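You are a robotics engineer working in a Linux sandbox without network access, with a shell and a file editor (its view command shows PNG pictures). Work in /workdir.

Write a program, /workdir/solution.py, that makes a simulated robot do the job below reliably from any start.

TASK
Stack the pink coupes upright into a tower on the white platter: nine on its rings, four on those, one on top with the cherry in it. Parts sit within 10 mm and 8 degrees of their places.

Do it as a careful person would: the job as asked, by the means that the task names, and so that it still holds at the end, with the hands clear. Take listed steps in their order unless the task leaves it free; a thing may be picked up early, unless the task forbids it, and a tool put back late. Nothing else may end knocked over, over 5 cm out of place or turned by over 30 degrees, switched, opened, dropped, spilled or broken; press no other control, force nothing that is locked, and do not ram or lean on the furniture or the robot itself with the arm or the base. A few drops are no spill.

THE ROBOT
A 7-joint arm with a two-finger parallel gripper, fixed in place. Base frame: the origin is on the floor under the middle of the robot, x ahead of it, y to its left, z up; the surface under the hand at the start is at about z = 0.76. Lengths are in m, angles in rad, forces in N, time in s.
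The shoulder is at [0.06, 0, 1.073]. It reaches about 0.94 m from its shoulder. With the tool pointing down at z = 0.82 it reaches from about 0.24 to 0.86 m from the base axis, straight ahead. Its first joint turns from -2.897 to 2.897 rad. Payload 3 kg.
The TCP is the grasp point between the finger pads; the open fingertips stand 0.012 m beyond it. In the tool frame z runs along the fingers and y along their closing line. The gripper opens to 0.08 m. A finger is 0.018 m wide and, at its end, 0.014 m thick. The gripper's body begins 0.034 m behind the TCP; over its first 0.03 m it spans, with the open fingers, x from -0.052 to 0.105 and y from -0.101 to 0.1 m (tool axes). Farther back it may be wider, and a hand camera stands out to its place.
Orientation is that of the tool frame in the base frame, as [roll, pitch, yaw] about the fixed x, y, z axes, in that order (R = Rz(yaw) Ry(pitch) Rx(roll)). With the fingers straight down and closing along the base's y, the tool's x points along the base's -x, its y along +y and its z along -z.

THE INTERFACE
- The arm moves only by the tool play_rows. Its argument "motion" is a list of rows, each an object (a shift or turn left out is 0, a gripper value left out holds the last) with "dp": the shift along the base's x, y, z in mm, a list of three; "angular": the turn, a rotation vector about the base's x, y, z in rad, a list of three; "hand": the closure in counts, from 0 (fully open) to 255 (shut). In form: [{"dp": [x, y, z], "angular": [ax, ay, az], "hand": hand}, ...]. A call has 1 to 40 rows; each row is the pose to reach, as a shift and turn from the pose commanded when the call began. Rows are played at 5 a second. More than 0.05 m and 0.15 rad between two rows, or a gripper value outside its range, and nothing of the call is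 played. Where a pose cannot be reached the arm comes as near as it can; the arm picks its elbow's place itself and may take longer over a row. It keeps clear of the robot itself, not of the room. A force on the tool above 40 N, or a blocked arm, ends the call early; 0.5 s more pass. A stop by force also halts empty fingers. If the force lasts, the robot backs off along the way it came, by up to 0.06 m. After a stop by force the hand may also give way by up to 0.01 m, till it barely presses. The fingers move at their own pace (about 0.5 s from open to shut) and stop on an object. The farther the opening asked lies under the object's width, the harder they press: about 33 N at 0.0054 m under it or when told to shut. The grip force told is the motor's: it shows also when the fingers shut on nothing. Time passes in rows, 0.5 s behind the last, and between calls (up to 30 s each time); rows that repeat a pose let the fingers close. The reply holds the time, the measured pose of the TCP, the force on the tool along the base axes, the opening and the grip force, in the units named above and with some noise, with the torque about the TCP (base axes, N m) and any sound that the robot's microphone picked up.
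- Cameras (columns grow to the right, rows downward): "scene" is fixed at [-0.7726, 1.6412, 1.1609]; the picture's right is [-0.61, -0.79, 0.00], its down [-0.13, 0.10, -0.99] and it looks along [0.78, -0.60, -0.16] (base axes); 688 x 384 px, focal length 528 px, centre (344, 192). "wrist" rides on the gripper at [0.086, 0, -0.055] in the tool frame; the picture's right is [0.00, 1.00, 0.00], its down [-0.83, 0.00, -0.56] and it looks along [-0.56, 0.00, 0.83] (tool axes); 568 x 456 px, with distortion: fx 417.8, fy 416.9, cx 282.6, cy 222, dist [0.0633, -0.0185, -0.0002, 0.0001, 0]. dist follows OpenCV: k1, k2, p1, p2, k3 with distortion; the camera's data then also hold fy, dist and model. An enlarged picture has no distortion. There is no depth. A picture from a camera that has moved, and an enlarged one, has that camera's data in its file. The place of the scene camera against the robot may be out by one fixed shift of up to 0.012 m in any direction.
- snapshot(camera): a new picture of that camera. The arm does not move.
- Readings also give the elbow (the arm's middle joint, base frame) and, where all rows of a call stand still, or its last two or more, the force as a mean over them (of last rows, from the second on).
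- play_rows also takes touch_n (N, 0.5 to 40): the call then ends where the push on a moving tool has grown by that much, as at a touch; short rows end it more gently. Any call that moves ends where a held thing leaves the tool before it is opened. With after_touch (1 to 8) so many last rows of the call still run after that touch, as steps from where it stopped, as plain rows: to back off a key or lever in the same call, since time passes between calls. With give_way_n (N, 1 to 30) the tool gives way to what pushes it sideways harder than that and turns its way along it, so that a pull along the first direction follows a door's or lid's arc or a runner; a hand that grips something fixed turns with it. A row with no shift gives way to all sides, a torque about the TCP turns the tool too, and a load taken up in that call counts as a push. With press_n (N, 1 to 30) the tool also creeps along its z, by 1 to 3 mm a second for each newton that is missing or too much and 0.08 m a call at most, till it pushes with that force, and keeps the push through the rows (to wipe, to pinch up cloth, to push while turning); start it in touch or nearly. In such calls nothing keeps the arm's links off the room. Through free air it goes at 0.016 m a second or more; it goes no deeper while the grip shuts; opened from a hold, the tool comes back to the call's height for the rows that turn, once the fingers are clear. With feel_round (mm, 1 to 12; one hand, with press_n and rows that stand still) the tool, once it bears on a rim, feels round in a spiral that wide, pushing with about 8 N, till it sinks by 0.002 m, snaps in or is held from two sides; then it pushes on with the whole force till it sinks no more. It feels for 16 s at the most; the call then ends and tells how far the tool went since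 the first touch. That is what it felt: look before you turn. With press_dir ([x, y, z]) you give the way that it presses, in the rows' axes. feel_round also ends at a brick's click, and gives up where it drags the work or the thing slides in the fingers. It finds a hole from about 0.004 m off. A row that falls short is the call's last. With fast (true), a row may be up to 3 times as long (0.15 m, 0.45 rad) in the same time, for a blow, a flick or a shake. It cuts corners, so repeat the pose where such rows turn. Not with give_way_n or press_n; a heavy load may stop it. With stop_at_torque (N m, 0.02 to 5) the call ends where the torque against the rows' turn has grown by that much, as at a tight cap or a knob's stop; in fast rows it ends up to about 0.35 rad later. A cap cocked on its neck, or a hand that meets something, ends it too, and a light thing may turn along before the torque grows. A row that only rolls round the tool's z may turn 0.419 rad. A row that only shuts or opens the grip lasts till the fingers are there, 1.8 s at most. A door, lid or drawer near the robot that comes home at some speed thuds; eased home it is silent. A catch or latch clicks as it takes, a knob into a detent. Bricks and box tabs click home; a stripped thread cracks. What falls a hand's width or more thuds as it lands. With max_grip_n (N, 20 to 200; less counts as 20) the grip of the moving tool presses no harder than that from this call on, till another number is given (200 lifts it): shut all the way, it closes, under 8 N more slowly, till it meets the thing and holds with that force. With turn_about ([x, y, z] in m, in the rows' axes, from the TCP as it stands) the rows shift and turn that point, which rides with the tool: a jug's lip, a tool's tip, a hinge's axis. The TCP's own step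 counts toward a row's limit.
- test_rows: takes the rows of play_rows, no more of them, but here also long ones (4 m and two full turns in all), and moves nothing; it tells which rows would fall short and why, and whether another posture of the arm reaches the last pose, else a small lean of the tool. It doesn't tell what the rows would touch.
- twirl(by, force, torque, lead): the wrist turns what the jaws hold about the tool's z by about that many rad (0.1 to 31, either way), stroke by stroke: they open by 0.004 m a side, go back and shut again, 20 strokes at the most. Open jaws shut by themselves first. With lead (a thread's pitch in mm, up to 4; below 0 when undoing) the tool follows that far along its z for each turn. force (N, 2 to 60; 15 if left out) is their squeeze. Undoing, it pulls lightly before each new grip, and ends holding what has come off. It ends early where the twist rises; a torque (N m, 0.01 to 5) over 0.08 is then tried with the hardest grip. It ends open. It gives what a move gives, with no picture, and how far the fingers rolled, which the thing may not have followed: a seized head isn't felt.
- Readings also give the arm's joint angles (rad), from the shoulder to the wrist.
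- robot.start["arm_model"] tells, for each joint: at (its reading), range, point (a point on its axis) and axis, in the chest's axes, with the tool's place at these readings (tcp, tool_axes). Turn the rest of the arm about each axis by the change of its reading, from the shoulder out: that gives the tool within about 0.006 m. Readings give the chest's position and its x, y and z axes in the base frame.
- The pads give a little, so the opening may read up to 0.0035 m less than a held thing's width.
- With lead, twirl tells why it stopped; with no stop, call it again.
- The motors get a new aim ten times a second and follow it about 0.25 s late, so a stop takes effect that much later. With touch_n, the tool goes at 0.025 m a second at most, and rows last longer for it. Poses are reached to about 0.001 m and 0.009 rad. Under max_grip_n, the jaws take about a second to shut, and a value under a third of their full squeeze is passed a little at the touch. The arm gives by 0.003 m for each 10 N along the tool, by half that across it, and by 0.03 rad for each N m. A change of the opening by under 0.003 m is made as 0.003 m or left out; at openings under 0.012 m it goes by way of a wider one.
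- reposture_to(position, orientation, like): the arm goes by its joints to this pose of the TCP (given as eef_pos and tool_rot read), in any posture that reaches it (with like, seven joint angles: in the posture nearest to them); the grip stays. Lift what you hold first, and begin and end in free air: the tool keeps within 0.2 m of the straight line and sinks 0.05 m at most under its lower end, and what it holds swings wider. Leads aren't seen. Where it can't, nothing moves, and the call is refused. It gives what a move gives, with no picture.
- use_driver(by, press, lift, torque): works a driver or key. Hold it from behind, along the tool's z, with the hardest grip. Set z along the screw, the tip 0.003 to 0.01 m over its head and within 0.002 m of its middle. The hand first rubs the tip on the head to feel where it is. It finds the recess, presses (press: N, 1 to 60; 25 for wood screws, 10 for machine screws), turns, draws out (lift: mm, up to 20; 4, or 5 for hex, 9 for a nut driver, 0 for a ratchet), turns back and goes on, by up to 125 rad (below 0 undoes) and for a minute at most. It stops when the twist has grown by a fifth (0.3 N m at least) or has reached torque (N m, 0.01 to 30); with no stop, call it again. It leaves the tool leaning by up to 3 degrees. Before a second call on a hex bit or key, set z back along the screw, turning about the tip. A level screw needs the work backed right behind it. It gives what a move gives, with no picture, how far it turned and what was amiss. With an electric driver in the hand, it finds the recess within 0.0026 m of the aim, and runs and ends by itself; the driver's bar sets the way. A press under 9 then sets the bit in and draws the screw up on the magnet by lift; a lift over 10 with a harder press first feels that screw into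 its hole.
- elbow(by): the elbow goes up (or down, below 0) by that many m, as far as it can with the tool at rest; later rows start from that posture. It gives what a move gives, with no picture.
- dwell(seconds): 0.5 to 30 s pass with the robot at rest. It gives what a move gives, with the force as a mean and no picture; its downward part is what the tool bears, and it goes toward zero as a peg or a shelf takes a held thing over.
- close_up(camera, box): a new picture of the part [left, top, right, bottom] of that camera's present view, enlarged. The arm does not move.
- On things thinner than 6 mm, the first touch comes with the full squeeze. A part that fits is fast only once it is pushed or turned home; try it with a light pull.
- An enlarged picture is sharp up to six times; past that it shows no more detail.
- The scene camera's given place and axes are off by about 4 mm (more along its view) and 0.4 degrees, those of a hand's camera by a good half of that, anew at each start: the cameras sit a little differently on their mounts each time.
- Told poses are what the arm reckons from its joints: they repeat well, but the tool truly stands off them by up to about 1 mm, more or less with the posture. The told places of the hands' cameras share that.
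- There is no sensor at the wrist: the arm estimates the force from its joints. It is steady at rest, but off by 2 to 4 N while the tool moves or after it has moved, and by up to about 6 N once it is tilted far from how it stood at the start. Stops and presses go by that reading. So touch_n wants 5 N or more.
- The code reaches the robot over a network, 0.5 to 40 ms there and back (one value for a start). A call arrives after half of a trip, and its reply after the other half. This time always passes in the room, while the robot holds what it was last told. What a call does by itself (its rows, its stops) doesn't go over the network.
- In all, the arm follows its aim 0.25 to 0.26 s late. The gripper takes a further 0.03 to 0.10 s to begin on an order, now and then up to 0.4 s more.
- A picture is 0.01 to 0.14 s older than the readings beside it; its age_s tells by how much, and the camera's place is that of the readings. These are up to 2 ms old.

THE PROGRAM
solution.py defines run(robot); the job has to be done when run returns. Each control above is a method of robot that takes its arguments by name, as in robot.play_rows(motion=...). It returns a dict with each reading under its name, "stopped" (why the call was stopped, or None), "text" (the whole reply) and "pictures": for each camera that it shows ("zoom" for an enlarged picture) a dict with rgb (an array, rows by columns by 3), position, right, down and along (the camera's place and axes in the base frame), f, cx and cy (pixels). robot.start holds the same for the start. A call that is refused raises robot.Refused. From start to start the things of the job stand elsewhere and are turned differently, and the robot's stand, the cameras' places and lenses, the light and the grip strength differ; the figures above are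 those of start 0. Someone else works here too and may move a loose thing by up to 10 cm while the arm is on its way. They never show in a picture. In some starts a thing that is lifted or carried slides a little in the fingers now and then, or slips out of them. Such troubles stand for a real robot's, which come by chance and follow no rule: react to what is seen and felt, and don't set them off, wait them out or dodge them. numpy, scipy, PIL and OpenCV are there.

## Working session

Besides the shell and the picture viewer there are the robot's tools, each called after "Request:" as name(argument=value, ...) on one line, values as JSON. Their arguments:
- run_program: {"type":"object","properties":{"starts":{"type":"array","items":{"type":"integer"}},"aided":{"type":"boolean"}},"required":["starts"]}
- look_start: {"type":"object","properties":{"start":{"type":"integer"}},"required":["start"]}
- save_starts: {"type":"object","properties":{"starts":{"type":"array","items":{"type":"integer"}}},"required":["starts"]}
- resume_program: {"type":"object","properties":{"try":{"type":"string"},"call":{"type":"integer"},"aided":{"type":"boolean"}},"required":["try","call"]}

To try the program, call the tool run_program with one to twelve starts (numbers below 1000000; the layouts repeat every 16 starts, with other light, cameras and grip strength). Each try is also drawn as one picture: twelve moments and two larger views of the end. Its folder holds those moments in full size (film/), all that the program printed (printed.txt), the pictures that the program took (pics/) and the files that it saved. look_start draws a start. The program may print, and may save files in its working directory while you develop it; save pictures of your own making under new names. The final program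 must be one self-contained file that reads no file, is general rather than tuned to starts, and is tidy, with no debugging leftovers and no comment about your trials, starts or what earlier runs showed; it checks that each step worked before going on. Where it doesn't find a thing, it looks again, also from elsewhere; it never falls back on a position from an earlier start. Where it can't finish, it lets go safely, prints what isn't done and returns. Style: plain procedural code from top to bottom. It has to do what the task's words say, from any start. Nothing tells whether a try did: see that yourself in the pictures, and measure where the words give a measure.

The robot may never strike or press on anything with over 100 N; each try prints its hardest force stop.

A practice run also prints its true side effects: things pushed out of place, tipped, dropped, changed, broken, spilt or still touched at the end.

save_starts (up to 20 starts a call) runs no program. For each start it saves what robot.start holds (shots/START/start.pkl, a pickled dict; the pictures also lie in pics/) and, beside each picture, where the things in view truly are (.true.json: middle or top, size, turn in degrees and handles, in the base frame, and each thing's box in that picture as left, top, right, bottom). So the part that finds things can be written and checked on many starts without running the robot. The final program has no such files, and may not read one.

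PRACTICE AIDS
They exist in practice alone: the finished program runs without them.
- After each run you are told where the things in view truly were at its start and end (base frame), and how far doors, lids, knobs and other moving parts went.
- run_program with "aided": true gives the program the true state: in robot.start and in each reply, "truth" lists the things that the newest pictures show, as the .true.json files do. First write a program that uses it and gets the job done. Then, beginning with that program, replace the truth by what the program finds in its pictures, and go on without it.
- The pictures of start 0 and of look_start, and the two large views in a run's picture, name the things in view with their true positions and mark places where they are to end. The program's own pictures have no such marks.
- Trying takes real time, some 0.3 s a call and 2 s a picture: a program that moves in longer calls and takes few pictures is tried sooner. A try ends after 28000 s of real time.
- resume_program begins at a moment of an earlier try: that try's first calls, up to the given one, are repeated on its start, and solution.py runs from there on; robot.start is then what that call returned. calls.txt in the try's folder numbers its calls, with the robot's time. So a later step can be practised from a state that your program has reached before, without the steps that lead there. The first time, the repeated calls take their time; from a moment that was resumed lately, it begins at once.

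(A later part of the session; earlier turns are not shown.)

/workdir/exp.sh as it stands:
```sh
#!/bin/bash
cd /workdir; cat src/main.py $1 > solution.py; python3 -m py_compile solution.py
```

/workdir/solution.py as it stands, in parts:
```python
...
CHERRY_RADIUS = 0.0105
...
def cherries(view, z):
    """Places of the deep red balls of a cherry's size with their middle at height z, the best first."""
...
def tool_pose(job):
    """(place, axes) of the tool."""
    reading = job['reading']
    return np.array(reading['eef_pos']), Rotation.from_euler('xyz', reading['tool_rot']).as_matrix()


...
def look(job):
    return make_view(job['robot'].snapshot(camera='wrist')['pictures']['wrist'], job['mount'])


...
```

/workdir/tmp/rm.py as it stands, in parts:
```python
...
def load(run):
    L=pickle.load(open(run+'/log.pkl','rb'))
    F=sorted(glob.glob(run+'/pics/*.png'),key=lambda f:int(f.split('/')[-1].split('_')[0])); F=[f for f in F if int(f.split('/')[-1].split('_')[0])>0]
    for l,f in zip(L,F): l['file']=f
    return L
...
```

View /workdir/tmp/a.png

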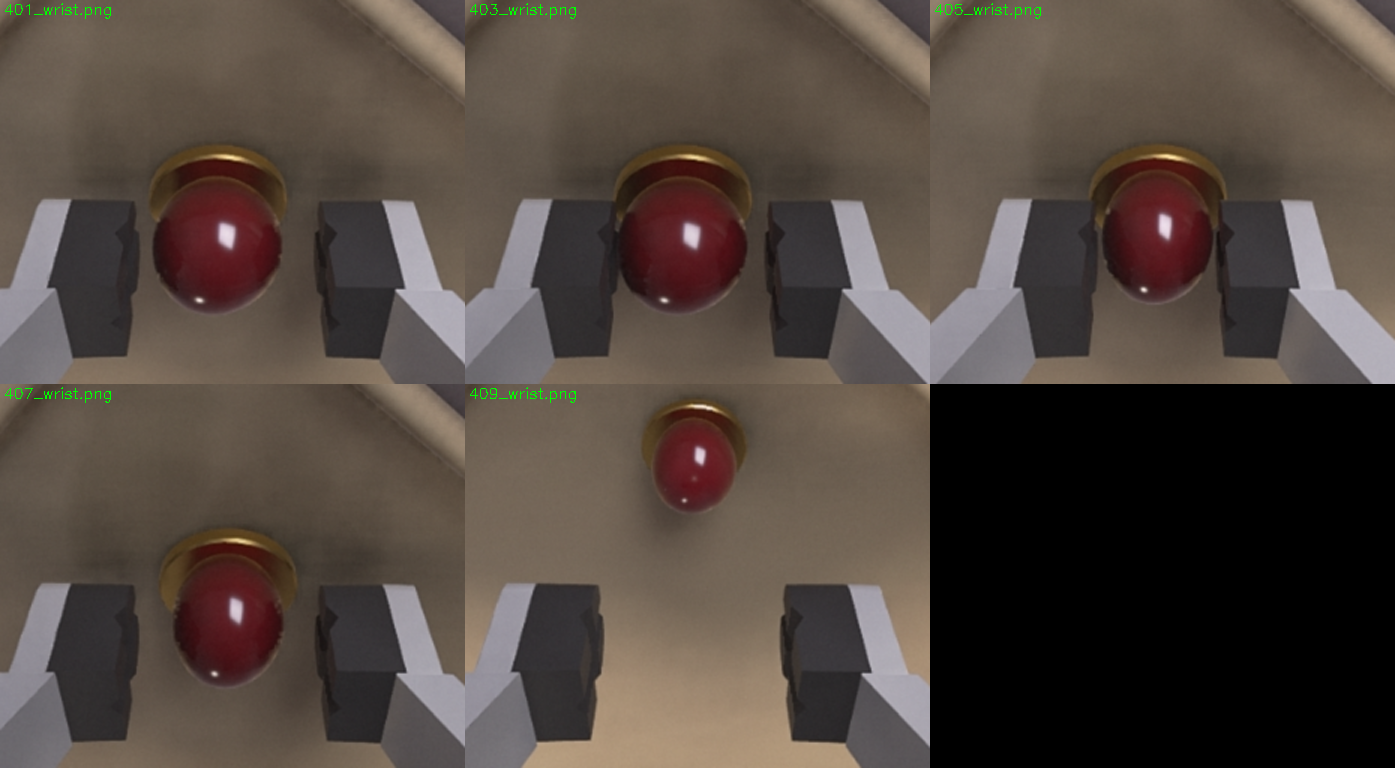

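```bash
cd /workdir && cat > tmp/e2.py <<'E'

def run(robot):
    def hand(h,n=2,**k):
        t=last[0]; r=robot.play_rows(motion=[{'hand':h}]*n,**k); last[0]=r['time']
        return f"{r['gripper_width']*1000:.1f}/{r['time']-t:.1f}"+('!' if r['stopped'] else '')
    last=[robot.start['time']]
    for mg in (20,200):
        for a in (175,160,181):
            for b in (189,190,191,192,193):
                out=[]
                for k in range(4):
                    x=hand(a,max_grip_n=mg); out.append(x+'>'+hand(b,max_grip_n=mg))
                print(mg,a,b,'%.1f'%(80*(1-b/255)),' '.join(out))
E
./exp.sh tmp/e2.py
```

```text
(no output)
```

Request:
resume_program(try="runs/006_start5", call=351)

```text
start 5: the program ran to its end; ended at 833 s after 240 calls; force stops 0; side effects: none; picture: runs/008_start5/film.png
truly, at the start (base frame, m): white platter middle [0.368, 0.553, 0.767], turned -47.0 degrees; pink coupe glass middle [-0.075, 0.763, 0.807], turned -45.0 degrees; pink coupe glass middle [-0.012, 0.701, 0.807], turned -45.0 degrees; pink coupe glass middle [0.05, 0.639, 0.807], turned -45.0 degrees; pink coupe glass middle [0.127, 0.573, 0.807], turned -98.0 degrees; pink coupe glass middle [0.056, 0.769, 0.807], turned -45.0 degrees; pink coupe glass middle [0.118, 0.706, 0.807], turned -45.0 degrees; pink coupe glass middle [0.19, 0.654, 0.807], turned -105.0 degrees; pink coupe glass middle [0.455, 0.234, 0.807], turned -45.0 degrees; pink coupe glass middle [0.517, 0.172, 0.807], turned -45.0 degrees; pink coupe glass middle [0.579, 0.11, 0.807], turned -45.0 degrees; pink coupe glass middle [0.447, 0.353, 0.807], turned -170.0 degrees; pink coupe glass middle [0.522, 0.302, 0.807], turned -45.0 degrees; pink coupe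 glass middle [0.585, 0.24, 0.807], turned -45.0 degrees; pink coupe glass middle [0.647, 0.178, 0.807], turned -45.0 degrees; cocktail cherry middle [0.392, 0.296, 0.776], turned -45.0 degrees
truly, at the end (base frame, m): white platter middle [0.368, 0.553, 0.767], turned -47.0 degrees; pink coupe glass middle [0.367, 0.553, 0.976], turned -57.0 degrees; pink coupe glass middle [0.414, 0.553, 0.892], turned -53.0 degrees; pink coupe glass middle [0.366, 0.461, 0.807], turned -47.0 degrees; pink coupe glass middle [0.414, 0.505, 0.807], turned -93.0 degrees; pink coupe glass middle [0.367, 0.508, 0.892], turned -47.0 degrees; pink coupe glass middle [0.322, 0.555, 0.892], turned -42.0 degrees; pink coupe glass middle [0.37, 0.602, 0.892], turned -105.0 degrees; pink coupe glass middle [0.371, 0.647, 0.807], turned 33.0 degrees; pink coupe glass middle [0.416, 0.598, 0.807], turned 33.0 degrees; pink coupe glass middle [0.462, 0.552, 0.807], turned 32.0 degrees; pink coupe glass middle [0.325, 0.602, 0.807], turned -121.0 degrees; pink coupe glass middle [0.369, 0.554, 0.807], turned 36.0 degrees; cocktail cherry middle [0.392, 0.296, 0.776], turned -45.0 degrees; glass tray middle [0.52, 0.237, 0.766], turned -45.0 degrees; dip dish middle [0.657, 0.361, 0.78], turned -45.0 degrees
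.9 25.1/1.1>20.1/1.0
20 175 191 20.1 25.1/1.1>20.1/1.1 25.1/1.0>20.1/1.1 25.1/1.1>20.1/1.0 25.1/1.1>20.1/1.2
20 175 192 19.8 25.1/0.9>20.1/1.1 25.1/1.0>20.1/0.9 25.1/1.1>20.1/1.0 25.1/1.1>20.1/1.1
20 175 193 19.5 25.1/1.0>19.2/1.1 25.1/1.2>19.2/1.1 25.1/1.1>19.2/1.2 25.1/0.9>19.2/1.1
20 160 189 20.7 30.0/1.2>21.1/1.1 30.0/1.1>20.5/1.2 29.5/1.1>20.7/1.1 29.8/1.0>21.1/1.1
20 160 190 20.4 30.0/1.0>20.1/1.1 30.0/1.1>20.1/1.2 30.0/0.9>20.1/1.1 30.2/1.2>20.1/1.1
20 160 191 20.1 30.2/1.2>20.1/1.1 30.2/1.1>20.3/1.2 30.2/0.9>20.3/1.3 30.2/1.2>20.3/1.1
20 160 192 19.8 30.2/1.1>19.4/1.2 30.2/1.1>19.4/1.2 29.3/0.9>19.4/1.7 29.3/1.2>19.4/1.1
20 160 193 19.5 29.5/1.1>19.4/1.2 29.5/1.1>19.4/1.1 29.5/1.0>19.6/1.1 29.5/1.1>19.6/1.2
20 181 189 20.7 23.6/0.9>20.5/1.5 23.6/0.9>20.5/0.9 23.6/1.0>20.5/0.9 23.6/0.9>20.5/1.0
20 181 190 20.4 23.6/0.9>20.5/0.9 23.6/1.0>20.5/0.9 23.6/1.0>20.5/0.9 23.6/0.9>20.5/1.0
20 181 191 20.1 23.6/0.9>20.5/0.9 23.6/1.0>20.5/0.9 23.6/0.9>20.5/1.0 23.6/0.9>20.5/0.9
20 181 192 19.8 23.6/1.0>19.6/0.9 23.6/1.0>19.6/0.9 23.6/0.9>19.6/1.0 23.6/0.9>19.6/0.9
20 181 193 19.5 23.6/1.0>19.6/1.1 23.6/1.0>19.6/1.1 23.6/0.9>19.6/1.2 23.6/0.9>19.6/1.1
200 175 189 20.7 25.5/1.0>20.5/0.9 25.5/1.1>20.5/1.2 25.5/1.3>20.5/1.1 25.5/1.0>20.5/1.1
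200 175 190 20.4 25.5/1.2>20.5/1.3 25.5/1.1>20.5/1.2 25.5/0.9>20.5/1.1 25.5/1.2>20.5/0.9
200 175 191 20.1 25.5/1.1>20.5/1.2 25.5/1.1>20.5/1.1 25.5/1.0>20.5/1.1 25.5/1.2>20.5/0.9
200 175 192 19.8 25.5/1.1>19.6/1.2 25.5/0.9>19.6/1.3 25.5/1.0>19.6/1.1 25.5/1.1>19.6/1.4
200 175 193 19.5 25.5/1.1>19.6/1.1 25.5/1.0>19.6/1.1 25.5/1.2>19.6/0.9 25.5/1.1>19.6/1.2
200 160 189 20.7 29.5/0.9>20.5/1.1 29.5/1.0>20.5/1.1 29.5/1.2>20.5/0.9 29.5/1.1>20.5/1.1
200 160 190 20.4 29.5/1.2>20.5/1.1 29.5/1.0>20.5/0.9 29.5/1.1>20.5/1.0 29.5/1.1>20.5/1.1
200 160 191 20.1 29.5/1.0>20.5/1.1 29.5/1.1>20.5/1.0 29.5/1.1>20.5/1.2 29.5/0.9>20.5/1.1
200 160 192 19.8 29.5/1.2>19.6/0.9 29.5/1.1>19.6/1.2 29.5/1.1>19.6/1.1 29.5/1.0>19.6/1.1
200 160 193 19.5 29.5/1.2>19.6/0.9 29.5/1.1>19.6/1.2 29.5/1.1>19.6/1.3 29.5/1.2>19.6/1.1
200 181 189 20.7 23.6/0.9>20.5/1.0 23.6/0.9>20.5/0.9 23.6/1.0>20.5/0.9 23.6/1.0>20.5/0.9
200 181 190 20.4 23.6/0.9>20.5/1.0 23.6/0.9>20.5/0.9 23.6/1.0>20.5/0.9 23.6/1.0>20.5/0.9
200 181 191 20.1 23.6/0.9>20.5/0.9 23.6/1.0>20.5/0.9 23.6/1.0>20.5/0.9 23.6/0.9>20.5/1.0
200 181 192 19.8 23.6/0.9>19.6/0.9 23.6/1.0>19.6/0.9 23.6/1.0>19.6/0.9 23.6/0.9>19.6/1.0
200 181 193 19.5 23.6/0.9>19.6/1.1 23.6/1.0>19.6/0.9 23.6/0.9>19.6/1.2 23.6/0.9>19.6/1.2
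```

```bash
cd /workdir
python3 - <<'E'
import pickle,numpy as np
for s in (5,11,7,8):
    j=pickle.load(open(f'/workdir/runs/006_start{s}/job.pkl','rb')); print(s,repr(j['mount'].round(5).tolist()),j['floor'])
E
cat > tmp/e3.py <<'E'

def run(robot):
    import pickle
    job=pickle.load(open('/workdir/runs/006_start5/job.pkl','rb')); job.update(robot=robot,reading=robot.start)
    def off():
        place,axes=tool_pose(job); v=look(job)
        c=cherries(v,job['floor']+CHERRY_RADIUS)
        return (c[0]-place)@axes if c else None
    def hand(h,n=2):
        t=job['reading']['time']; r=job['reading']=robot.play_rows(motion=[{'hand':h}]*n,max_grip_n=20)
        return f"{r['gripper_width']*1000:.1f}/g{r['grasp_force']}/{r['time']-t:.1f}s"+('!' if r['stopped'] else '')
    for k in range(4):
        o=off(); print('off',(o*1000).round(2))
        if abs(o[1])<.0003: break
        place,axes=tool_pose(job)
        job['reading']=robot.play_rows(motion=[{'dp':(1000*o[1]*axes[:,1]).tolist()}]*3)
    for a,b in ((175,190),(177,190),(178,190),(179,190),(176,190),(175,191),(177,191),(178,191),(179,191),(176,191)):
        print(a,b,hand(a),hand(b),hand(b),(off()*1000).round(2))
    print(hand(160))
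E
./exp.sh tmp/e3.py
```

```text
5 [0.00087, 0.00135, -0.00235, 2e-05, -0.00422, -0.00097] 0.7648261105915832
11 [0.00053, 0.00021, -0.00235, -0.00123, 0.00038, -0.00065] 0.7644524269120819
7 [-0.00184, 0.00158, 0.00084, 0.00366, 0.00294, 0.00231] 0.765629746156508
8 [0.00091, -0.0023, 0.00061, 0.0027, -0.00334, -0.00131] 0.7636171183456542
```

Request:
resume_program(try="runs/006_start5", call=353)

```text
start 5: the program ran to its end; ended at 624 s after 42 calls; force stops 0; side effects: ch cherry broken; picture: runs/009_start5/film.png
truly, at the start (base frame, m): white platter middle [0.368, 0.553, 0.767], turned -47.0 degrees; pink coupe glass middle [-0.075, 0.763, 0.807], turned -45.0 degrees; pink coupe glass middle [-0.012, 0.701, 0.807], turned -45.0 degrees; pink coupe glass middle [0.05, 0.639, 0.807], turned -45.0 degrees; pink coupe glass middle [0.127, 0.573, 0.807], turned -98.0 degrees; pink coupe glass middle [0.056, 0.769, 0.807], turned -45.0 degrees; pink coupe glass middle [0.118, 0.706, 0.807], turned -45.0 degrees; pink coupe glass middle [0.19, 0.654, 0.807], turned -105.0 degrees; pink coupe glass middle [0.455, 0.234, 0.807], turned -45.0 degrees; pink coupe glass middle [0.517, 0.172, 0.807], turned -45.0 degrees; pink coupe glass middle [0.579, 0.11, 0.807], turned -45.0 degrees; pink coupe glass middle [0.447, 0.353, 0.807], turned -170.0 degrees; pink coupe glass middle [0.522, 0.302, 0.807], turned -45.0 degrees; pink coupe glass middle [0.585, 0.24, 0.807], turned -45.0 degrees; pink coupe glass middle [0.647, 0.178, 0.807], turned -45.0 degrees; cocktail cherry middle [0.392, 0.296, 0.776], turned -45.0 degrees
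truly, at the end (base frame, m): white platter middle [0.368, 0.553, 0.767], turned -47.0 degrees; pink coupe glass middle [0.367, 0.553, 0.976], turned -57.0 degrees; pink coupe glass middle [0.414, 0.553, 0.892], turned -53.0 degrees; pink coupe glass middle [0.366, 0.461, 0.807], turned -47.0 degrees; pink coupe glass middle [0.414, 0.505, 0.807], turned -93.0 degrees; pink coupe glass middle [0.367, 0.508, 0.892], turned -47.0 degrees; pink coupe glass middle [0.322, 0.555, 0.892], turned -42.0 degrees; pink coupe glass middle [0.37, 0.602, 0.892], turned -105.0 degrees; pink coupe glass middle [0.371, 0.647, 0.807], turned 33.0 degrees; pink coupe glass middle [0.416, 0.598, 0.807], turned 33.0 degrees; pink coupe glass middle [0.462, 0.552, 0.807], turned 32.0 degrees; pink coupe glass middle [0.325, 0.602, 0.807], turned -121.0 degrees; pink coupe glass middle [0.369, 0.554, 0.807], turned 36.0 degrees; cocktail cherry middle [0.393, 0.298, 0.774], turned -45.0 degrees; glass tray middle [0.52, 0.238, 0.766], turned -45.0 degrees; dip dish middle [0.657, 0.361, 0.78], turned -45.0 degrees
off [ 0.47 -0.04  8.27]
175 190 25.1/g0.1/1.2s 20.3/g1.1/1.3s 20.3/g0.4/1.0s [0.28 1.64 8.29]
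177 190 24.3/g0.0/1.0s 20.5/g0.4/1.1s 20.5/g0.7/0.9s [0.42 1.62 8.29]
178 190 24.5/g0.1/1.0s 20.7/g1.0/5.7s 20.7/g0.6/1.0s [0.42 1.59 8.29]
179 190 23.8/g0.1/1.0s 20.7/g0.4/0.9s 20.7/g0.5/1.0s [0.36 1.58 8.29]
176 190 24.9/g0.0/0.9s 19.4/g5.0/1.0s 19.4/g5.1/0.9s [0.52 1.67 8.29]
175 191 25.3/g0.0/1.0s 19.2/g5.3/1.1s 19.2/g4.7/1.0s [0.52 1.79 8.29]
177 191 24.1/g0.1/1.0s 20.3/g0.9/0.9s 20.3/g0.9/0.9s [0.43 1.73 8.29]
178 191 24.3/g0.0/1.0s 19.2/g5.6/1.4s 19.2/g4.7/0.9s [0.5  1.67 8.29]
179 191 24.1/g0.1/1.2s 20.3/g0.0/1.8s 20.3/g0.0/1.0s [2.56 1.75 8.39]
176 191 24.3/g0.0/1.1s 20.3/g0.0/1.0s 20.3/g0.0/0.9s [2.54 1.76 8.39]
29.5/g0.1/1.2s
```

```bash
cd /workdir && python3 - <<'E'
s=open('tmp/e3.py').read()
s=s.replace("o=off(); print","o=off()-[0,.00164,0]; print")
a=s.index("    for a,b in"); b=s.index("    print(hand(160))")
s=s[:a]+'''    for b in (189,190):
      for rep in range(2):
        print(b,' | '.join(hand(a).split('/')[0]+'>'+hand(b) for a in (175,176,177,178,179,170,165,160)),(off()*1000).round(2))
'''+s[b:]
open('tmp/e3.py','w').write(s)
E
./exp.sh tmp/e3.py
```

```text
(no output)
```

Request:
resume_program(try="runs/006_start5", call=353)

```text
start 5: the program ran to its end; ended at 661 s after 72 calls; force stops 0; side effects: ch cherry broken; picture: runs/010_start5/film.png
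truly, at the start (base frame, m): white platter middle [0.368, 0.553, 0.767], turned -47.0 degrees; pink coupe glass middle [-0.075, 0.763, 0.807], turned -45.0 degrees; pink coupe glass middle [-0.012, 0.701, 0.807], turned -45.0 degrees; pink coupe glass middle [0.05, 0.639, 0.807], turned -45.0 degrees; pink coupe glass middle [0.127, 0.573, 0.807], turned -98.0 degrees; pink coupe glass middle [0.056, 0.769, 0.807], turned -45.0 degrees; pink coupe glass middle [0.118, 0.706, 0.807], turned -45.0 degrees; pink coupe glass middle [0.19, 0.654, 0.807], turned -105.0 degrees; pink coupe glass middle [0.455, 0.234, 0.807], turned -45.0 degrees; pink coupe glass middle [0.517, 0.172, 0.807], turned -45.0 degrees; pink coupe glass middle [0.579, 0.11, 0.807], turned -45.0 degrees; pink coupe glass middle [0.447, 0.353, 0.807], turned -170.0 degrees; pink coupe glass middle [0.522, 0.302, 0.807], turned -45.0 degrees; pink coupe glass middle [0.585, 0.24, 0.807], turned -45.0 degrees; pink coupe glass middle [0.647, 0.178, 0.807], turned -45.0 degrees; cocktail cherry middle [0.392, 0.296, 0.776], turned -45.0 degrees
truly, at the end (base frame, m): white platter middle [0.368, 0.553, 0.767], turned -47.0 degrees; pink coupe glass middle [0.367, 0.553, 0.976], turned -57.0 degrees; pink coupe glass middle [0.414, 0.553, 0.892], turned -53.0 degrees; pink coupe glass middle [0.366, 0.461, 0.807], turned -47.0 degrees; pink coupe glass middle [0.414, 0.505, 0.807], turned -93.0 degrees; pink coupe glass middle [0.367, 0.508, 0.892], turned -47.0 degrees; pink coupe glass middle [0.322, 0.555, 0.892], turned -42.0 degrees; pink coupe glass middle [0.37, 0.602, 0.892], turned -105.0 degrees; pink coupe glass middle [0.371, 0.647, 0.807], turned 33.0 degrees; pink coupe glass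 middle [0.416, 0.598, 0.807], turned 33.0 degrees; pink coupe glass middle [0.462, 0.552, 0.807], turned 32.0 degrees; pink coupe glass middle [0.325, 0.602, 0.807], turned -121.0 degrees; pink coupe glass middle [0.369, 0.554, 0.807], turned 36.0 degrees; pink coupe glass middle [0.32, 0.509, 0.807], turned 26.0 degrees; cocktail cherry middle [0.392, 0.296, 0.774], turned -45.0 degrees; glass tray middle [0.52, 0.237, 0.766], turned -45.0 degrees
off [ 0.47 -1.68  8.27]
off [0.71 0.17 8.59]
189 25.1>21.3/g0.0/1.3s | 25.3>21.3/g0.4/1.1s | 24.1>20.5/g0.9/1.0s | 24.5>20.5/g0.7/0.9s | 23.6>20.7/g0.2/0.9s | 26.8>20.7/g0.4/0.9s | 27.7>20.1/g1.3/1.5s | 30.2>20.5/g0.7/1.1s [0.77 1.2  8.59]
189 25.5>20.5/g0.9/1.2s | 24.5>20.7/g0.3/0.9s | 24.9>20.7/g0.8/1.3s | 23.9>20.9/g0.6/0.9s | 23.9>21.1/g0.4/1.0s | 27.0>22.0/g0.2/1.1s | 27.9>21.1/g0.0/0.9s | 30.0>21.1/g0.1/1.4s [0.71 1.17 8.69]
190 25.1>20.3/g0.4/0.9s | 24.3>20.5/g1.3/1.0s | 24.5>20.7/g0.8/5.7s | 23.8>20.7/g0.3/0.9s | 23.8>20.5/g0.1/1.5s | 26.6>21.7/g0.0/1.0s | 28.7>20.5/g0.1/1.1s | 29.6>20.5/g0.1/1.1s [2.76 1.24 8.69]
190 24.5>20.5/g0.1/1.1s | 24.5>20.5/g0.1/0.9s | 24.5>20.5/g0.1/1.0s | 24.5>20.5/g0.0/0.9s | 23.6>20.5/g0.1/0.9s | 26.6>21.7/g0.1/0.9s | 28.7>20.7/g0.0/1.4s | 29.8>20.7/g0.1/1.1s [2.73 1.24 8.69]
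29.8/g0.0/1.2s
```

```bash
cd /workdir && cat > tmp/e4.py <<'E'

def run(robot):
    import time
    last=[robot.start['time']]
    def call(rows,**k):
        t=last[0]; r=robot.play_rows(motion=rows,**k); last[0]=r['time']
        return r['gripper_width']*1000,r['time']-t
    r=robot.test_rows(motion=[{'dp':[0,0,1]}]); print(list(r.keys()), r['text'][:200])
    out=[]
    for k in range(60):
        a=call([{'hand':175+k%5}]*2,max_grip_n=20)
        b=call([{'hand':190,'dp':[0,0,0.3*(-1)**k]}])
        c=call([{'dp':[0,0,0.3*(-1)**k]}])
        d=call([{'dp':[0,0,0.3*(-1)**k]}])
        out.append('%.1f>%.1f(%.1f)'%(a[0],b[0],b[1])+(',%.1f,%.1f'%(c[0],d[0]) if abs(c[0]-b[0])>.15 or abs(d[0]-b[0])>.15 else ''))
    print(' '.join(out))
E
./exp.sh tmp/e4.py
```

```text
(no output)
```

Request:
resume_program(try="runs/006_start5", call=2)

```text
start 5: the program ran to its end; ended at 218 s after 241 calls; force stops 0; side effects: none; picture: runs/011_start5/film.png
truly, at the start (base frame, m): white platter middle [0.368, 0.553, 0.767], turned -47.0 degrees; pink coupe glass middle [-0.075, 0.763, 0.807], turned -45.0 degrees; pink coupe glass middle [-0.012, 0.701, 0.807], turned -45.0 degrees; pink coupe glass middle [0.05, 0.639, 0.807], turned -45.0 degrees; pink coupe glass middle [0.127, 0.573, 0.807], turned -98.0 degrees; pink coupe glass middle [0.056, 0.769, 0.807], turned -45.0 degrees; pink coupe glass middle [0.118, 0.706, 0.807], turned -45.0 degrees; pink coupe glass middle [0.19, 0.654, 0.807], turned -105.0 degrees; pink coupe glass middle [0.455, 0.234, 0.807], turned -45.0 degrees; pink coupe glass middle [0.517, 0.172, 0.807], turned -45.0 degrees; pink coupe glass middle [0.579, 0.11, 0.807], turned -45.0 degrees; pink coupe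 glass middle [0.447, 0.353, 0.807], turned -170.0 degrees; pink coupe glass middle [0.522, 0.302, 0.807], turned -45.0 degrees; pink coupe glass middle [0.585, 0.24, 0.807], turned -45.0 degrees; pink coupe glass middle [0.647, 0.178, 0.807], turned -45.0 degrees; cocktail cherry middle [0.392, 0.296, 0.776], turned -45.0 degrees
truly, at the end (base frame, m): white platter middle [0.368, 0.553, 0.767], turned -47.0 degrees; pink coupe glass middle [-0.075, 0.763, 0.807], turned -45.0 degrees; pink coupe glass middle [-0.012, 0.701, 0.807], turned -45.0 degrees; pink coupe glass middle [0.05, 0.639, 0.807], turned -45.0 degrees; pink coupe glass middle [0.127, 0.573, 0.807], turned -98.0 degrees; pink coupe glass middle [0.056, 0.769, 0.807], turned -45.0 degrees; pink coupe glass middle [0.118, 0.706, 0.807], turned -45.0 degrees; pink coupe glass middle [0.19, 0.654, 0.807], turned -105.0 degrees; pink coupe glass middle [0.455, 0.234, 0.807], turned -45.0 degrees; pink coupe glass middle [0.517, 0.172, 0.807], turned -45.0 degrees; pink coupe glass middle [0.579, 0.11, 0.807], turned -45.0 degrees; pink coupe glass middle [0.447, 0.353, 0.807], turned -170.0 degrees; pink coupe glass middle [0.522, 0.302, 0.807], turned -45.0 degrees; pink coupe glass middle [0.585, 0.24, 0.807], turned -45.0 degrees; pink coupe glass middle [0.647, 0.178, 0.807], turned -45.0 degrees
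['stopped', 'text', 'every row is in reach', 'pictures'] every row is in reach
25.3>20.3(0.7) 24.3>20.3(1.2) 24.3>20.3(0.8) 24.3>20.3(1.2) 24.3>20.3(0.8) 25.3>20.3(0.7) 24.3>20.3(1.2) 24.3>20.3(0.7) 24.3>20.3(1.2) 24.3>20.3(0.8) 25.3>20.3(0.9) 24.3>20.3(1.3) 24.3>20.3(1.2) 24.3>20.3(1.3) 24.3>20.3(0.7) 25.3>20.3(0.7) 24.3>20.3(0.8) 24.3>20.3(1.2) 24.3>20.3(0.8) 24.3>20.3(1.2) 25.3>20.3(0.8) 24.3>20.3(1.2) 24.3>20.3(1.2) 24.3>20.3(0.7) 24.3>20.3(1.2) 25.3>20.3(0.8) 24.3>20.3(1.2) 24.3>20.3(1.3) 24.3>20.3(1.2) 24.3>20.3(1.3) 25.3>20.3(0.7) 24.3>20.3(1.3) 24.3>20.3(0.7) 24.3>20.3(1.2) 24.3>20.3(1.3) 25.3>20.3(0.9) 24.3>20.3(0.8) 24.3>20.3(1.2) 24.3>20.3(1.3) 24.3>20.3(0.7) 25.3>20.3(0.9) 24.3>20.3(1.2) 24.3>20.3(1.2) 24.3>20.3(1.3) 24.3>20.3(1.2) 25.3>20.3(1.2) 24.3>20.3(1.2) 24.3>20.3(1.3) 24.3>20.3(0.7) 24.3>20.3(1.2) 25.3>20.3(0.7) 24.3>20.3(1.2) 24.3>20.3(0.8) 24.3>20.3(1.2) 24.3>20.3(1.3) 25.3>20.3(0.7) 24.3>20.3(1.3) 24.3>20.3(0.7) 24.3>20.3(1.2) 24.3>20.3(0.8)
```

```bash
cd /workdir && python3 - <<'E'
s=open('tmp/e3.py').read()
a=s.index("    for b in (189"); b=s.index("    print(hand(160))")
s=s[:a]+'''    def short(h,k):
        t=job['reading']['time']; r=job['reading']=robot.play_rows(motion=[{'hand':h,'dp':[0,0,.1*(-1)**k]}],max_grip_n=20)
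        return f"{r['gripper_width']*1000:.1f}/g{r['grasp_force']}/{r['time']-t:.1f}"+('!' if r['stopped'] else '')
    for b in (190,190,191,191,192):
        print(b,' | '.join(short(a,0).split('/')[0]+'>'+short(b,1) for a in (175,176,177,178,179,170,165,160)),(off()*1000).round(2))
'''+s[b:]
open('tmp/e5.py','w').write(s)
E
./exp.sh tmp/e5.py
```

```text
(no output)
```

Request:
resume_program(try="runs/006_start5", call=353)

```text
start 5: the program ran to its end; ended at 662 s after 89 calls; force stops 0; side effects: ch cherry broken; picture: runs/012_start5/film.png
truly, at the start (base frame, m): white platter middle [0.368, 0.553, 0.767], turned -47.0 degrees; pink coupe glass middle [-0.075, 0.763, 0.807], turned -45.0 degrees; pink coupe glass middle [-0.012, 0.701, 0.807], turned -45.0 degrees; pink coupe glass middle [0.05, 0.639, 0.807], turned -45.0 degrees; pink coupe glass middle [0.127, 0.573, 0.807], turned -98.0 degrees; pink coupe glass middle [0.056, 0.769, 0.807], turned -45.0 degrees; pink coupe glass middle [0.118, 0.706, 0.807], turned -45.0 degrees; pink coupe glass middle [0.19, 0.654, 0.807], turned -105.0 degrees; pink coupe glass middle [0.455, 0.234, 0.807], turned -45.0 degrees; pink coupe glass middle [0.517, 0.172, 0.807], turned -45.0 degrees; pink coupe glass middle [0.579, 0.11, 0.807], turned -45.0 degrees; pink coupe glass middle [0.447, 0.353, 0.807], turned -170.0 degrees; pink coupe glass middle [0.522, 0.302, 0.807], turned -45.0 degrees; pink coupe glass middle [0.585, 0.24, 0.807], turned -45.0 degrees; pink coupe glass middle [0.647, 0.178, 0.807], turned -45.0 degrees; cocktail cherry middle [0.392, 0.296, 0.776], turned -45.0 degrees
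truly, at the end (base frame, m): white platter middle [0.368, 0.553, 0.767], turned -47.0 degrees; pink coupe glass middle [0.367, 0.553, 0.976], turned -57.0 degrees; pink coupe glass middle [0.414, 0.553, 0.892], turned -53.0 degrees; pink coupe glass middle [0.366, 0.461, 0.807], turned -47.0 degrees; pink coupe glass middle [0.414, 0.505, 0.807], turned -93.0 degrees; pink coupe glass middle [0.367, 0.508, 0.892], turned -47.0 degrees; pink coupe glass middle [0.322, 0.555, 0.892], turned -42.0 degrees; pink coupe glass middle [0.37, 0.602, 0.892], turned -105.0 degrees; pink coupe glass middle [0.371, 0.647, 0.807], turned 33.0 degrees; pink coupe glass middle [0.416, 0.598, 0.807], turned 33.0 degrees; pink coupe glass middle [0.462, 0.552, 0.807], turned 32.0 degrees; pink coupe glass middle [0.325, 0.602, 0.807], turned -121.0 degrees; pink coupe glass middle [0.369, 0.554, 0.807], turned 36.0 degrees; pink coupe glass middle [0.32, 0.509, 0.807], turned 26.0 degrees; cocktail cherry middle [0.392, 0.296, 0.774], turned -45.0 degrees; glass tray middle [0.52, 0.237, 0.766], turned -45.0 degrees
off [ 0.47 -1.68  8.27]
off [ 0.4  -0.29  8.59]
190 25.1>20.3/g0.7/1.1 | 24.3>20.5/g0.8/0.9 | 24.5>20.7/g0.5/0.8 | 23.8>20.7/g0.4/1.3 | 23.8>19.4/g4.4/1.2 | 26.2>20.5/g1.4/0.7 | 28.5>20.7/g0.9/0.8 | 29.6>20.7/g1.2/1.1 [0.33 1.16 8.48]
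190 24.9>16.1/g17.9/0.8 | 24.5>20.5/g0.0/0.8 | 24.5>20.5/g0.1/0.9 | 24.5>20.5/g0.1/0.7 | 23.6>20.5/g0.1/0.8 | 26.6>20.5/g0.1/0.9 | 28.7>20.7/g0.1/0.9 | 29.6>20.7/g0.1/0.9 [2.42 1.22 8.49]
191 24.7>19.8/g0.1/0.9 | 24.7>19.8/g0.0/0.7 | 24.7>19.8/g0.1/0.9 | 23.8>19.8/g0.2/1.2 | 23.8>19.8/g0.0/0.7 | 26.8>21.7/g0.0/0.8 | 28.7>19.9/g0.1/0.9 | 29.8>19.9/g0.1/0.9 [2.41 1.25 8.49]
191 24.9>19.9/g0.0/0.9 | 24.9>19.9/g0.1/0.9 | 24.9>19.9/g0.3/0.8 | 23.9>19.9/g0.0/0.8 | 23.9>19.9/g0.1/1.2 | 27.0>21.9/g0.1/0.7 | 27.9>19.9/g0.1/1.2 | 30.0>19.9/g0.0/1.0 [2.35 1.25 8.49]
192 25.1>19.9/g0.1/1.0 | 25.1>19.9/g0.0/0.7 | 23.9>19.9/g0.0/0.9 | 23.9>19.9/g0.0/1.0 | 23.9>19.9/g0.1/1.2 | 27.0>19.9/g0.0/0.9 | 27.9>19.9/g0.1/0.7 | 30.0>19.4/g0.0/1.0 [2.44 1.27 8.49]
29.5/g0.0/1.2s
```

```bash
cd /workdir && sed -i 's/max_grip_n=20)/max_grip_n=200)/g' tmp/e5.py && ./exp.sh tmp/e5.py
```

```text
(no output)
```

Request:
resume_program(try="runs/006_start5", call=353)

```text
start 5: the program ran to its end; ended at 673 s after 89 calls; force stops 0; side effects: ch cherry broken; picture: runs/013_start5/film.png
truly, at the start (base frame, m): white platter middle [0.368, 0.553, 0.767], turned -47.0 degrees; pink coupe glass middle [-0.075, 0.763, 0.807], turned -45.0 degrees; pink coupe glass middle [-0.012, 0.701, 0.807], turned -45.0 degrees; pink coupe glass middle [0.05, 0.639, 0.807], turned -45.0 degrees; pink coupe glass middle [0.127, 0.573, 0.807], turned -98.0 degrees; pink coupe glass middle [0.056, 0.769, 0.807], turned -45.0 degrees; pink coupe glass middle [0.118, 0.706, 0.807], turned -45.0 degrees; pink coupe glass middle [0.19, 0.654, 0.807], turned -105.0 degrees; pink coupe glass middle [0.455, 0.234, 0.807], turned -45.0 degrees; pink coupe glass middle [0.517,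 0.172, 0.807], turned -45.0 degrees; pink coupe glass middle [0.579, 0.11, 0.807], turned -45.0 degrees; pink coupe glass middle [0.447, 0.353, 0.807], turned -170.0 degrees; pink coupe glass middle [0.522, 0.302, 0.807], turned -45.0 degrees; pink coupe glass middle [0.585, 0.24, 0.807], turned -45.0 degrees; pink coupe glass middle [0.647, 0.178, 0.807], turned -45.0 degrees; cocktail cherry middle [0.392, 0.296, 0.776], turned -45.0 degrees
truly, at the end (base frame, m): white platter middle [0.368, 0.553, 0.767], turned -47.0 degrees; pink coupe glass middle [0.367, 0.553, 0.976], turned -57.0 degrees; pink coupe glass middle [0.414, 0.553, 0.892], turned -53.0 degrees; pink coupe glass middle [0.366, 0.461, 0.807], turned -47.0 degrees; pink coupe glass middle [0.414, 0.505, 0.807], turned -93.0 degrees; pink coupe glass middle [0.367, 0.508, 0.892], turned -47.0 degrees; pink coupe glass middle [0.322, 0.555, 0.892], turned -42.0 degrees; pink coupe glass middle [0.37, 0.602, 0.892], turned -105.0 degrees; pink coupe glass middle [0.371, 0.647, 0.807], turned 33.0 degrees; pink coupe glass middle [0.416, 0.598, 0.807], turned 33.0 degrees; pink coupe glass middle [0.462, 0.552, 0.807], turned 32.0 degrees; pink coupe glass middle [0.325, 0.602, 0.807], turned -121.0 degrees; pink coupe glass middle [0.369, 0.554, 0.807], turned 36.0 degrees; pink coupe glass middle [0.32, 0.509, 0.807], turned 26.0 degrees; cocktail cherry middle [0.392, 0.296, 0.774], turned -45.0 degrees; glass tray middle [0.52, 0.237, 0.766], turned -45.0 degrees
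off [ 0.47 -1.68  8.27]
off [ 0.4  -0.29  8.59]
190 25.1>20.3/g0.7/1.1 | 24.3>20.5/g0.8/0.9 | 24.5>20.7/g0.5/0.8 | 23.8>20.7/g0.4/1.3 | 23.8>19.4/g4.4/1.2 | 26.2>20.5/g1.4/0.7 | 28.5>20.7/g0.9/0.8 | 29.6>20.7/g1.2/5.5 [0.34 1.16 8.48]
190 24.9>20.9/g0.1/5.6 | 24.9>19.4/g4.6/1.1 | 24.3>20.5/g1.1/1.2 | 24.5>20.7/g0.9/0.8 | 23.8>20.7/g0.1/1.3 | 26.8>20.5/g0.1/1.4 | 28.7>20.5/g0.1/0.9 | 29.6>20.5/g0.1/1.0 [2.39 1.24 8.49]
191 25.6>19.6/g0.1/0.9 | 24.5>19.6/g0.0/0.8 | 24.5>19.6/g0.1/0.7 | 24.5>19.6/g0.2/0.9 | 23.6>19.6/g0.0/0.7 | 26.6>19.6/g0.0/0.8 | 28.7>19.6/g0.1/0.9 | 29.6>19.6/g0.1/0.9 [2.41 1.25 8.49]
191 25.6>19.6/g0.0/0.9 | 24.5>19.6/g0.1/0.9 | 24.5>19.6/g0.3/0.8 | 24.5>19.6/g0.0/0.8 | 23.6>19.6/g0.1/1.2 | 26.6>19.6/g0.1/0.7 | 28.7>19.6/g0.1/0.8 | 29.6>19.6/g0.0/1.0 [2.36 1.25 8.49]
192 25.6>19.6/g0.1/1.0 | 24.5>19.6/g0.0/1.1 | 24.5>19.6/g0.0/0.9 | 24.5>19.6/g0.0/0.8 | 23.6>19.6/g0.1/1.2 | 26.6>19.6/g0.0/0.9 | 28.7>19.6/g0.1/0.7 | 29.6>19.6/g0.0/1.0 [2.4  1.25 8.49]
29.6/g0.0/1.2s
```

```bash
cd /workdir && python3 - <<'E'
s=open('tmp/e3.py').read()
a=s.index("    for b in (189"); b=s.index("    print(hand(160))")
s=s[:a]+'''    def two(h,h2):
        t=job['reading']['time']; r=job['reading']=robot.play_rows(motion=[{'hand':h,'dp':[0,0,.1]},{'hand':h2},{'hand':h2}],max_grip_n=20)
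        return f"{r['gripper_width']*1000:.1f}/g{r['grasp_force']}/{r['time']-t:.1f}"+('!' if r['stopped'] else '')
    for b,c in ((190,188),(191,189),(191,189),(191,189),(192,189)):
        print(b,c,' | '.join(hand(a).split('/')[0]+'>'+two(b,c) for a in (175,176,177,178,179,174,175,176)),(off()*1000).round(2))
'''+s[b:]
open('tmp/e6.py','w').write(s)
E
./exp.sh tmp/e6.py
```

```text
(no output)
```

Request:
resume_program(try="runs/006_start5", call=353)

```text
start 5: the program ran to its end; ended at 687 s after 89 calls; force stops 0; side effects: ch cherry broken; picture: runs/014_start5/film.png
truly, at the start (base frame, m): white platter middle [0.368, 0.553, 0.767], turned -47.0 degrees; pink coupe glass middle [-0.075, 0.763, 0.807], turned -45.0 degrees; pink coupe glass middle [-0.012, 0.701, 0.807], turned -45.0 degrees; pink coupe glass middle [0.05, 0.639, 0.807], turned -45.0 degrees; pink coupe glass middle [0.127, 0.573, 0.807], turned -98.0 degrees; pink coupe glass middle [0.056, 0.769, 0.807], turned -45.0 degrees; pink coupe glass middle [0.118, 0.706, 0.807], turned -45.0 degrees; pink coupe glass middle [0.19, 0.654, 0.807], turned -105.0 degrees; pink coupe glass middle [0.455, 0.234, 0.807], turned -45.0 degrees; pink coupe glass middle [0.517, 0.172, 0.807], turned -45.0 degrees; pink coupe glass middle [0.579, 0.11, 0.807], turned -45.0 degrees; pink coupe glass middle [0.447, 0.353, 0.807], turned -170.0 degrees; pink coupe glass middle [0.522, 0.302, 0.807], turned -45.0 degrees; pink coupe glass middle [0.585, 0.24, 0.807], turned -45.0 degrees; pink coupe glass middle [0.647, 0.178, 0.807], turned -45.0 degrees; cocktail cherry middle [0.392, 0.296, 0.776], turned -45.0 degrees
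truly, at the end (base frame, m): white platter middle [0.368, 0.553, 0.767], turned -47.0 degrees; pink coupe glass middle [0.367, 0.553, 0.976], turned -57.0 degrees; pink coupe glass middle [0.414, 0.553, 0.892], turned -53.0 degrees; pink coupe glass middle [0.366, 0.461, 0.807], turned -47.0 degrees; pink coupe glass middle [0.414, 0.505, 0.807], turned -93.0 degrees; pink coupe glass middle [0.367, 0.508, 0.892], turned -47.0 degrees; pink coupe glass middle [0.322, 0.555, 0.892], turned -42.0 degrees; pink coupe glass middle [0.37, 0.602, 0.892], turned -105.0 degrees; pink coupe glass middle [0.371, 0.647, 0.807], turned 33.0 degrees; pink coupe glass middle [0.416, 0.598, 0.807], turned 33.0 degrees; pink coupe glass middle [0.462, 0.552, 0.807], turned 32.0 degrees; pink coupe glass middle [0.325, 0.602, 0.807], turned -121.0 degrees; pink coupe glass middle [0.369, 0.554, 0.807], turned 36.0 degrees; pink coupe glass middle [0.32, 0.509, 0.807], turned 26.0 degrees; cocktail cherry middle [0.392, 0.296, 0.774], turned -45.0 degrees; glass tray middle [0.52, 0.237, 0.766], turned -45.0 degrees
off [ 0.47 -1.68  8.27]
off [ 0.4  -0.29  8.59]
190 188 25.1>20.3/g0.6/1.5 | 24.3>20.5/g0.9/1.3 | 24.5>20.7/g0.2/1.2 | 23.8>20.7/g0.7/1.1 | 23.8>20.9/g0.7/1.1 | 25.8>20.3/g1.6/1.1 | 25.3>20.5/g1.1/1.2 | 24.5>20.7/g0.9/5.9 [0.35 1.19 8.39]
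191 189 24.7>20.1/g1.9/1.4 | 25.3>20.7/g0.2/1.7 | 24.7>19.8/g0.0/1.1 | 23.8>19.8/g0.0/1.2 | 23.8>19.8/g0.1/1.1 | 25.6>19.8/g0.1/1.3 | 24.7>19.8/g0.0/1.1 | 24.7>19.8/g0.1/1.4 [2.5  1.25 8.49]
191 189 24.7>19.8/g0.0/1.1 | 24.7>19.8/g0.1/1.4 | 24.7>19.8/g0.1/1.3 | 23.8>19.8/g0.2/1.1 | 23.8>19.8/g0.0/1.2 | 25.6>19.8/g0.1/1.4 | 24.7>19.8/g0.0/1.3 | 24.7>19.8/g0.0/1.1 [2.5  1.25 8.49]
191 189 24.7>19.8/g0.0/1.3 | 24.7>19.8/g0.1/1.1 | 24.7>19.8/g0.1/1.4 | 23.8>19.8/g0.0/1.1 | 23.8>19.8/g0.0/1.1 | 25.6>19.8/g0.2/1.4 | 24.7>19.8/g0.0/1.4 | 24.7>19.8/g0.1/1.3 [2.5  1.24 8.49]
192 189 24.7>19.8/g0.1/1.4 | 24.7>19.8/g0.0/1.3 | 24.7>19.8/g0.0/1.3 | 23.8>19.8/g0.0/1.2 | 23.8>19.8/g0.0/1.1 | 25.6>19.8/g0.0/1.3 | 24.7>19.8/g0.1/1.2 | 24.7>19.8/g0.0/1.2 [2.45 1.24 8.49]
29.6/g0.0/1.1s
```

```bash
cd /workdir
cat > tmp/e7.py <<'E'

def run(robot):
    import pickle
    job=pickle.load(open('/workdir/runs/006_start5/job.pkl','rb')); job.update(robot=robot,reading=robot.start)
    Y=.0012
    def off(z=None):
        place,axes=tool_pose(job); v=look(job)
        c=cherries(v,z or job['floor']+CHERRY_RADIUS+.0005)
        return (c[0]-place)@axes if c else None
    def hand(h,n=2):
        r=job['reading']=robot.play_rows(motion=[{'hand':h}]*n,max_grip_n=20)
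        return r['gripper_width']
    def st():
        r=job['reading']; return f"{r['gripper_width']*1000:.1f}/g{r['grasp_force']}/z{r['eef_pos'][2]*1000:.1f}/F{r['contact_force'][2]}"+('!' if r['stopped'] else '')
    def dz(d,n):
        job['reading']=robot.play_rows(motion=[{'dp':[0,0,d*min(1,(k+1)/n)]} for k in range(n+1)])
    dz(10,4)
    for mis,ask in ((0,191),(0,191),(.0005,191),(-.0005,191),(0,192),(.001,191),(-.001,191),(0,193),(.0015,191)):
        hand(175); hand(ask); a=st()
        for k in range(4):
            o=off()-[0,Y+mis,0]; place,axes=tool_pose(job)
            if abs(o[1])<.0003 and abs(o[0])<.001: break
            job['reading']=robot.play_rows(motion=[{'dp':(1000*(axes@(o*[1,1,0]))).tolist()}]*2)
        dz((.7830-tool_pose(job)[0][2])*1000,10); b=st()
        dz(12,4); c=st(); o2=off(tool_pose(job)[0][2]-.007)
        dz(-11,6); hand(175); dz(10,4)
        print(mis,ask,k,(o*1000).round(1),a,b,c,(o2*1000).round(1))
E
./exp.sh tmp/e7.py
```

```text
(no output)
```

Request:
resume_program(try="runs/006_start5", call=353)

```text
start 5: the program ran to its end; ended at 701 s after 108 calls; force stops 0; side effects: ch cherry broken; picture: runs/015_start5/film.png
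truly, at the start (base frame, m): white platter middle [0.368, 0.553, 0.767], turned -47.0 degrees; pink coupe glass middle [-0.075, 0.763, 0.807], turned -45.0 degrees; pink coupe glass middle [-0.012, 0.701, 0.807], turned -45.0 degrees; pink coupe glass middle [0.05, 0.639, 0.807], turned -45.0 degrees; pink coupe glass middle [0.127, 0.573, 0.807], turned -98.0 degrees; pink coupe glass middle [0.056, 0.769, 0.807], turned -45.0 degrees; pink coupe glass middle [0.118, 0.706, 0.807], turned -45.0 degrees; pink coupe glass middle [0.19, 0.654, 0.807], turned -105.0 degrees; pink coupe glass middle [0.455, 0.234, 0.807], turned -45.0 degrees; pink coupe glass middle [0.517, 0.172, 0.807], turned -45.0 degrees; pink coupe glass middle [0.579, 0.11, 0.807], turned -45.0 degrees; pink coupe glass middle [0.447, 0.353, 0.807], turned -170.0 degrees; pink coupe glass middle [0.522, 0.302, 0.807], turned -45.0 degrees; pink coupe glass middle [0.585, 0.24, 0.807], turned -45.0 degrees; pink coupe glass middle [0.647, 0.178, 0.807], turned -45.0 degrees; cocktail cherry middle [0.392, 0.296, 0.776], turned -45.0 degrees
truly, at the end (base frame, m): white platter middle [0.368, 0.553, 0.767], turned -47.0 degrees; pink coupe glass middle [0.367, 0.553, 0.976], turned -57.0 degrees; pink coupe glass middle [0.414, 0.553, 0.892], turned -53.0 degrees; pink coupe glass middle [0.366, 0.461, 0.807], turned -47.0 degrees; pink coupe glass middle [0.414, 0.505, 0.807], turned -93.0 degrees; pink coupe glass middle [0.367, 0.508, 0.892], turned -47.0 degrees; pink coupe glass middle [0.322, 0.555, 0.892], turned -42.0 degrees; pink coupe glass middle [0.37, 0.602, 0.892], turned -105.0 degrees; pink coupe glass middle [0.371, 0.647, 0.807], turned 33.0 degrees; pink coupe glass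 middle [0.416, 0.598, 0.807], turned 33.0 degrees; pink coupe glass middle [0.462, 0.552, 0.807], turned 32.0 degrees; pink coupe glass middle [0.325, 0.602, 0.807], turned -121.0 degrees; pink coupe glass middle [0.369, 0.554, 0.807], turned 36.0 degrees; cocktail cherry middle [0.392, 0.297, 0.774], turned -12.0 degrees; glass tray middle [0.52, 0.237, 0.766], turned -45.0 degrees; dip dish middle [0.657, 0.361, 0.78], turned -45.0 degrees
0 191 3 [ 0.3  0.4 17.8] 20.1/g0.4/z793.6/F-1.3 20.3/g0.9/z783.7/F2.2 20.3/g1.0/z794.7/F-0.8 [1.8 0.8 7. ]
0 191 3 [ 0.2 -0.4 18.3] 20.3/g0.1/z793.8/F-0.3 20.1/g1.6/z783.8/F1.8 20.1/g1.8/z795.3/F1.1 [1.4 1.2 7. ]
0.0005 191 0 [-0.9  0.1 17.7] 20.1/g0.0/z793.5/F-1.1 20.3/g0.0/z783.9/F1.1 20.3/g0.0/z795.7/F-0.9 [15.5  1.7  7. ]
-0.0005 191 1 [-0.1 -0.  18.7] 20.3/g0.1/z794.8/F-0.8 20.3/g0.0/z783.0/F-0.3 20.3/g0.2/z795.1/F1.5 [13.9  0.9  7. ]
0 192 1 [ 0.4  0.2 17.9] 19.4/g0.0/z794.0/F-1.9 19.4/g0.0/z783.3/F1.2 19.4/g0.2/z795.0/F-2.0 [13.5  1.5  7. ]
0.001 191 1 [-0.4 -0.2 18.9] 20.3/g0.0/z794.4/F-1.0 20.3/g0.1/z782.6/F1.5 20.3/g0.1/z794.7/F-0.3 [13.   1.7  7. ]
-0.001 191 1 [ 0.6  0.2 17.5] 20.3/g0.1/z793.5/F-0.8 20.3/g0.2/z783.3/F1.0 20.3/g0.1/z795.3/F-0.4 [14.4  0.7  6.9]
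0 193 1 [ 0.7  0.2 18.9] 19.4/g0.1/z794.6/F-0.1 19.4/g0.1/z782.4/F0.3 19.4/g0.0/z794.8/F-0.9 [13.8  1.4  7. ]
0.0015 191 1 [ 0.3 -0.3 18.1] 20.3/g0.0/z793.9/F-2.1 20.5/g0.2/z782.8/F1.0 20.3/g0.0/z794.4/F-1.4 [13.8  1.8  7. ]
```

```bash
cd /workdir && python3 - <<'E'
s=open('tmp/e7.py').read()
a=s.index("    for mis,ask in")
s=s[:a]+'''    def tz(): return [t['centre'][2] for t in robot.snapshot(camera='wrist')['truth'] if 'cherry' in t['name']]
    for mis,ask in ((0,191),(0,191),(0,191),(0,191),(.0005,191),(-.0005,191),(0,192),(0,192),(.0005,192),(.001,191),(-.001,191),(0,193),(.0015,191)):
        hand(175); hand(ask); hand(ask-3); a=st()
        for k in range(4):
            o=off()-[0,Y+mis,0]; place,axes=tool_pose(job)
            if abs(o[1])<.0003 and abs(o[0])<.001: break
            job['reading']=robot.play_rows(motion=[{'dp':(1000*(axes@(o*[1,1,0]))).tolist()}]*2)
        t=job['reading']['time']
        dz((.7835-tool_pose(job)[0][2])*1000,10); b=st()+'/%.1fs'%(job['reading']['time']-t)
        dz(3,4); c=st(); z1=tz()
        hand(175); dz(8,4); z2=tz()
        print(mis,ask,k,(o*1000).round(1),a,b,c,z1,z2)
        if z2[0]<.7745: break
'''
open('tmp/e8.py','w').write(s)
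E
./exp.sh tmp/e8.py
```

```text
(no output)
```

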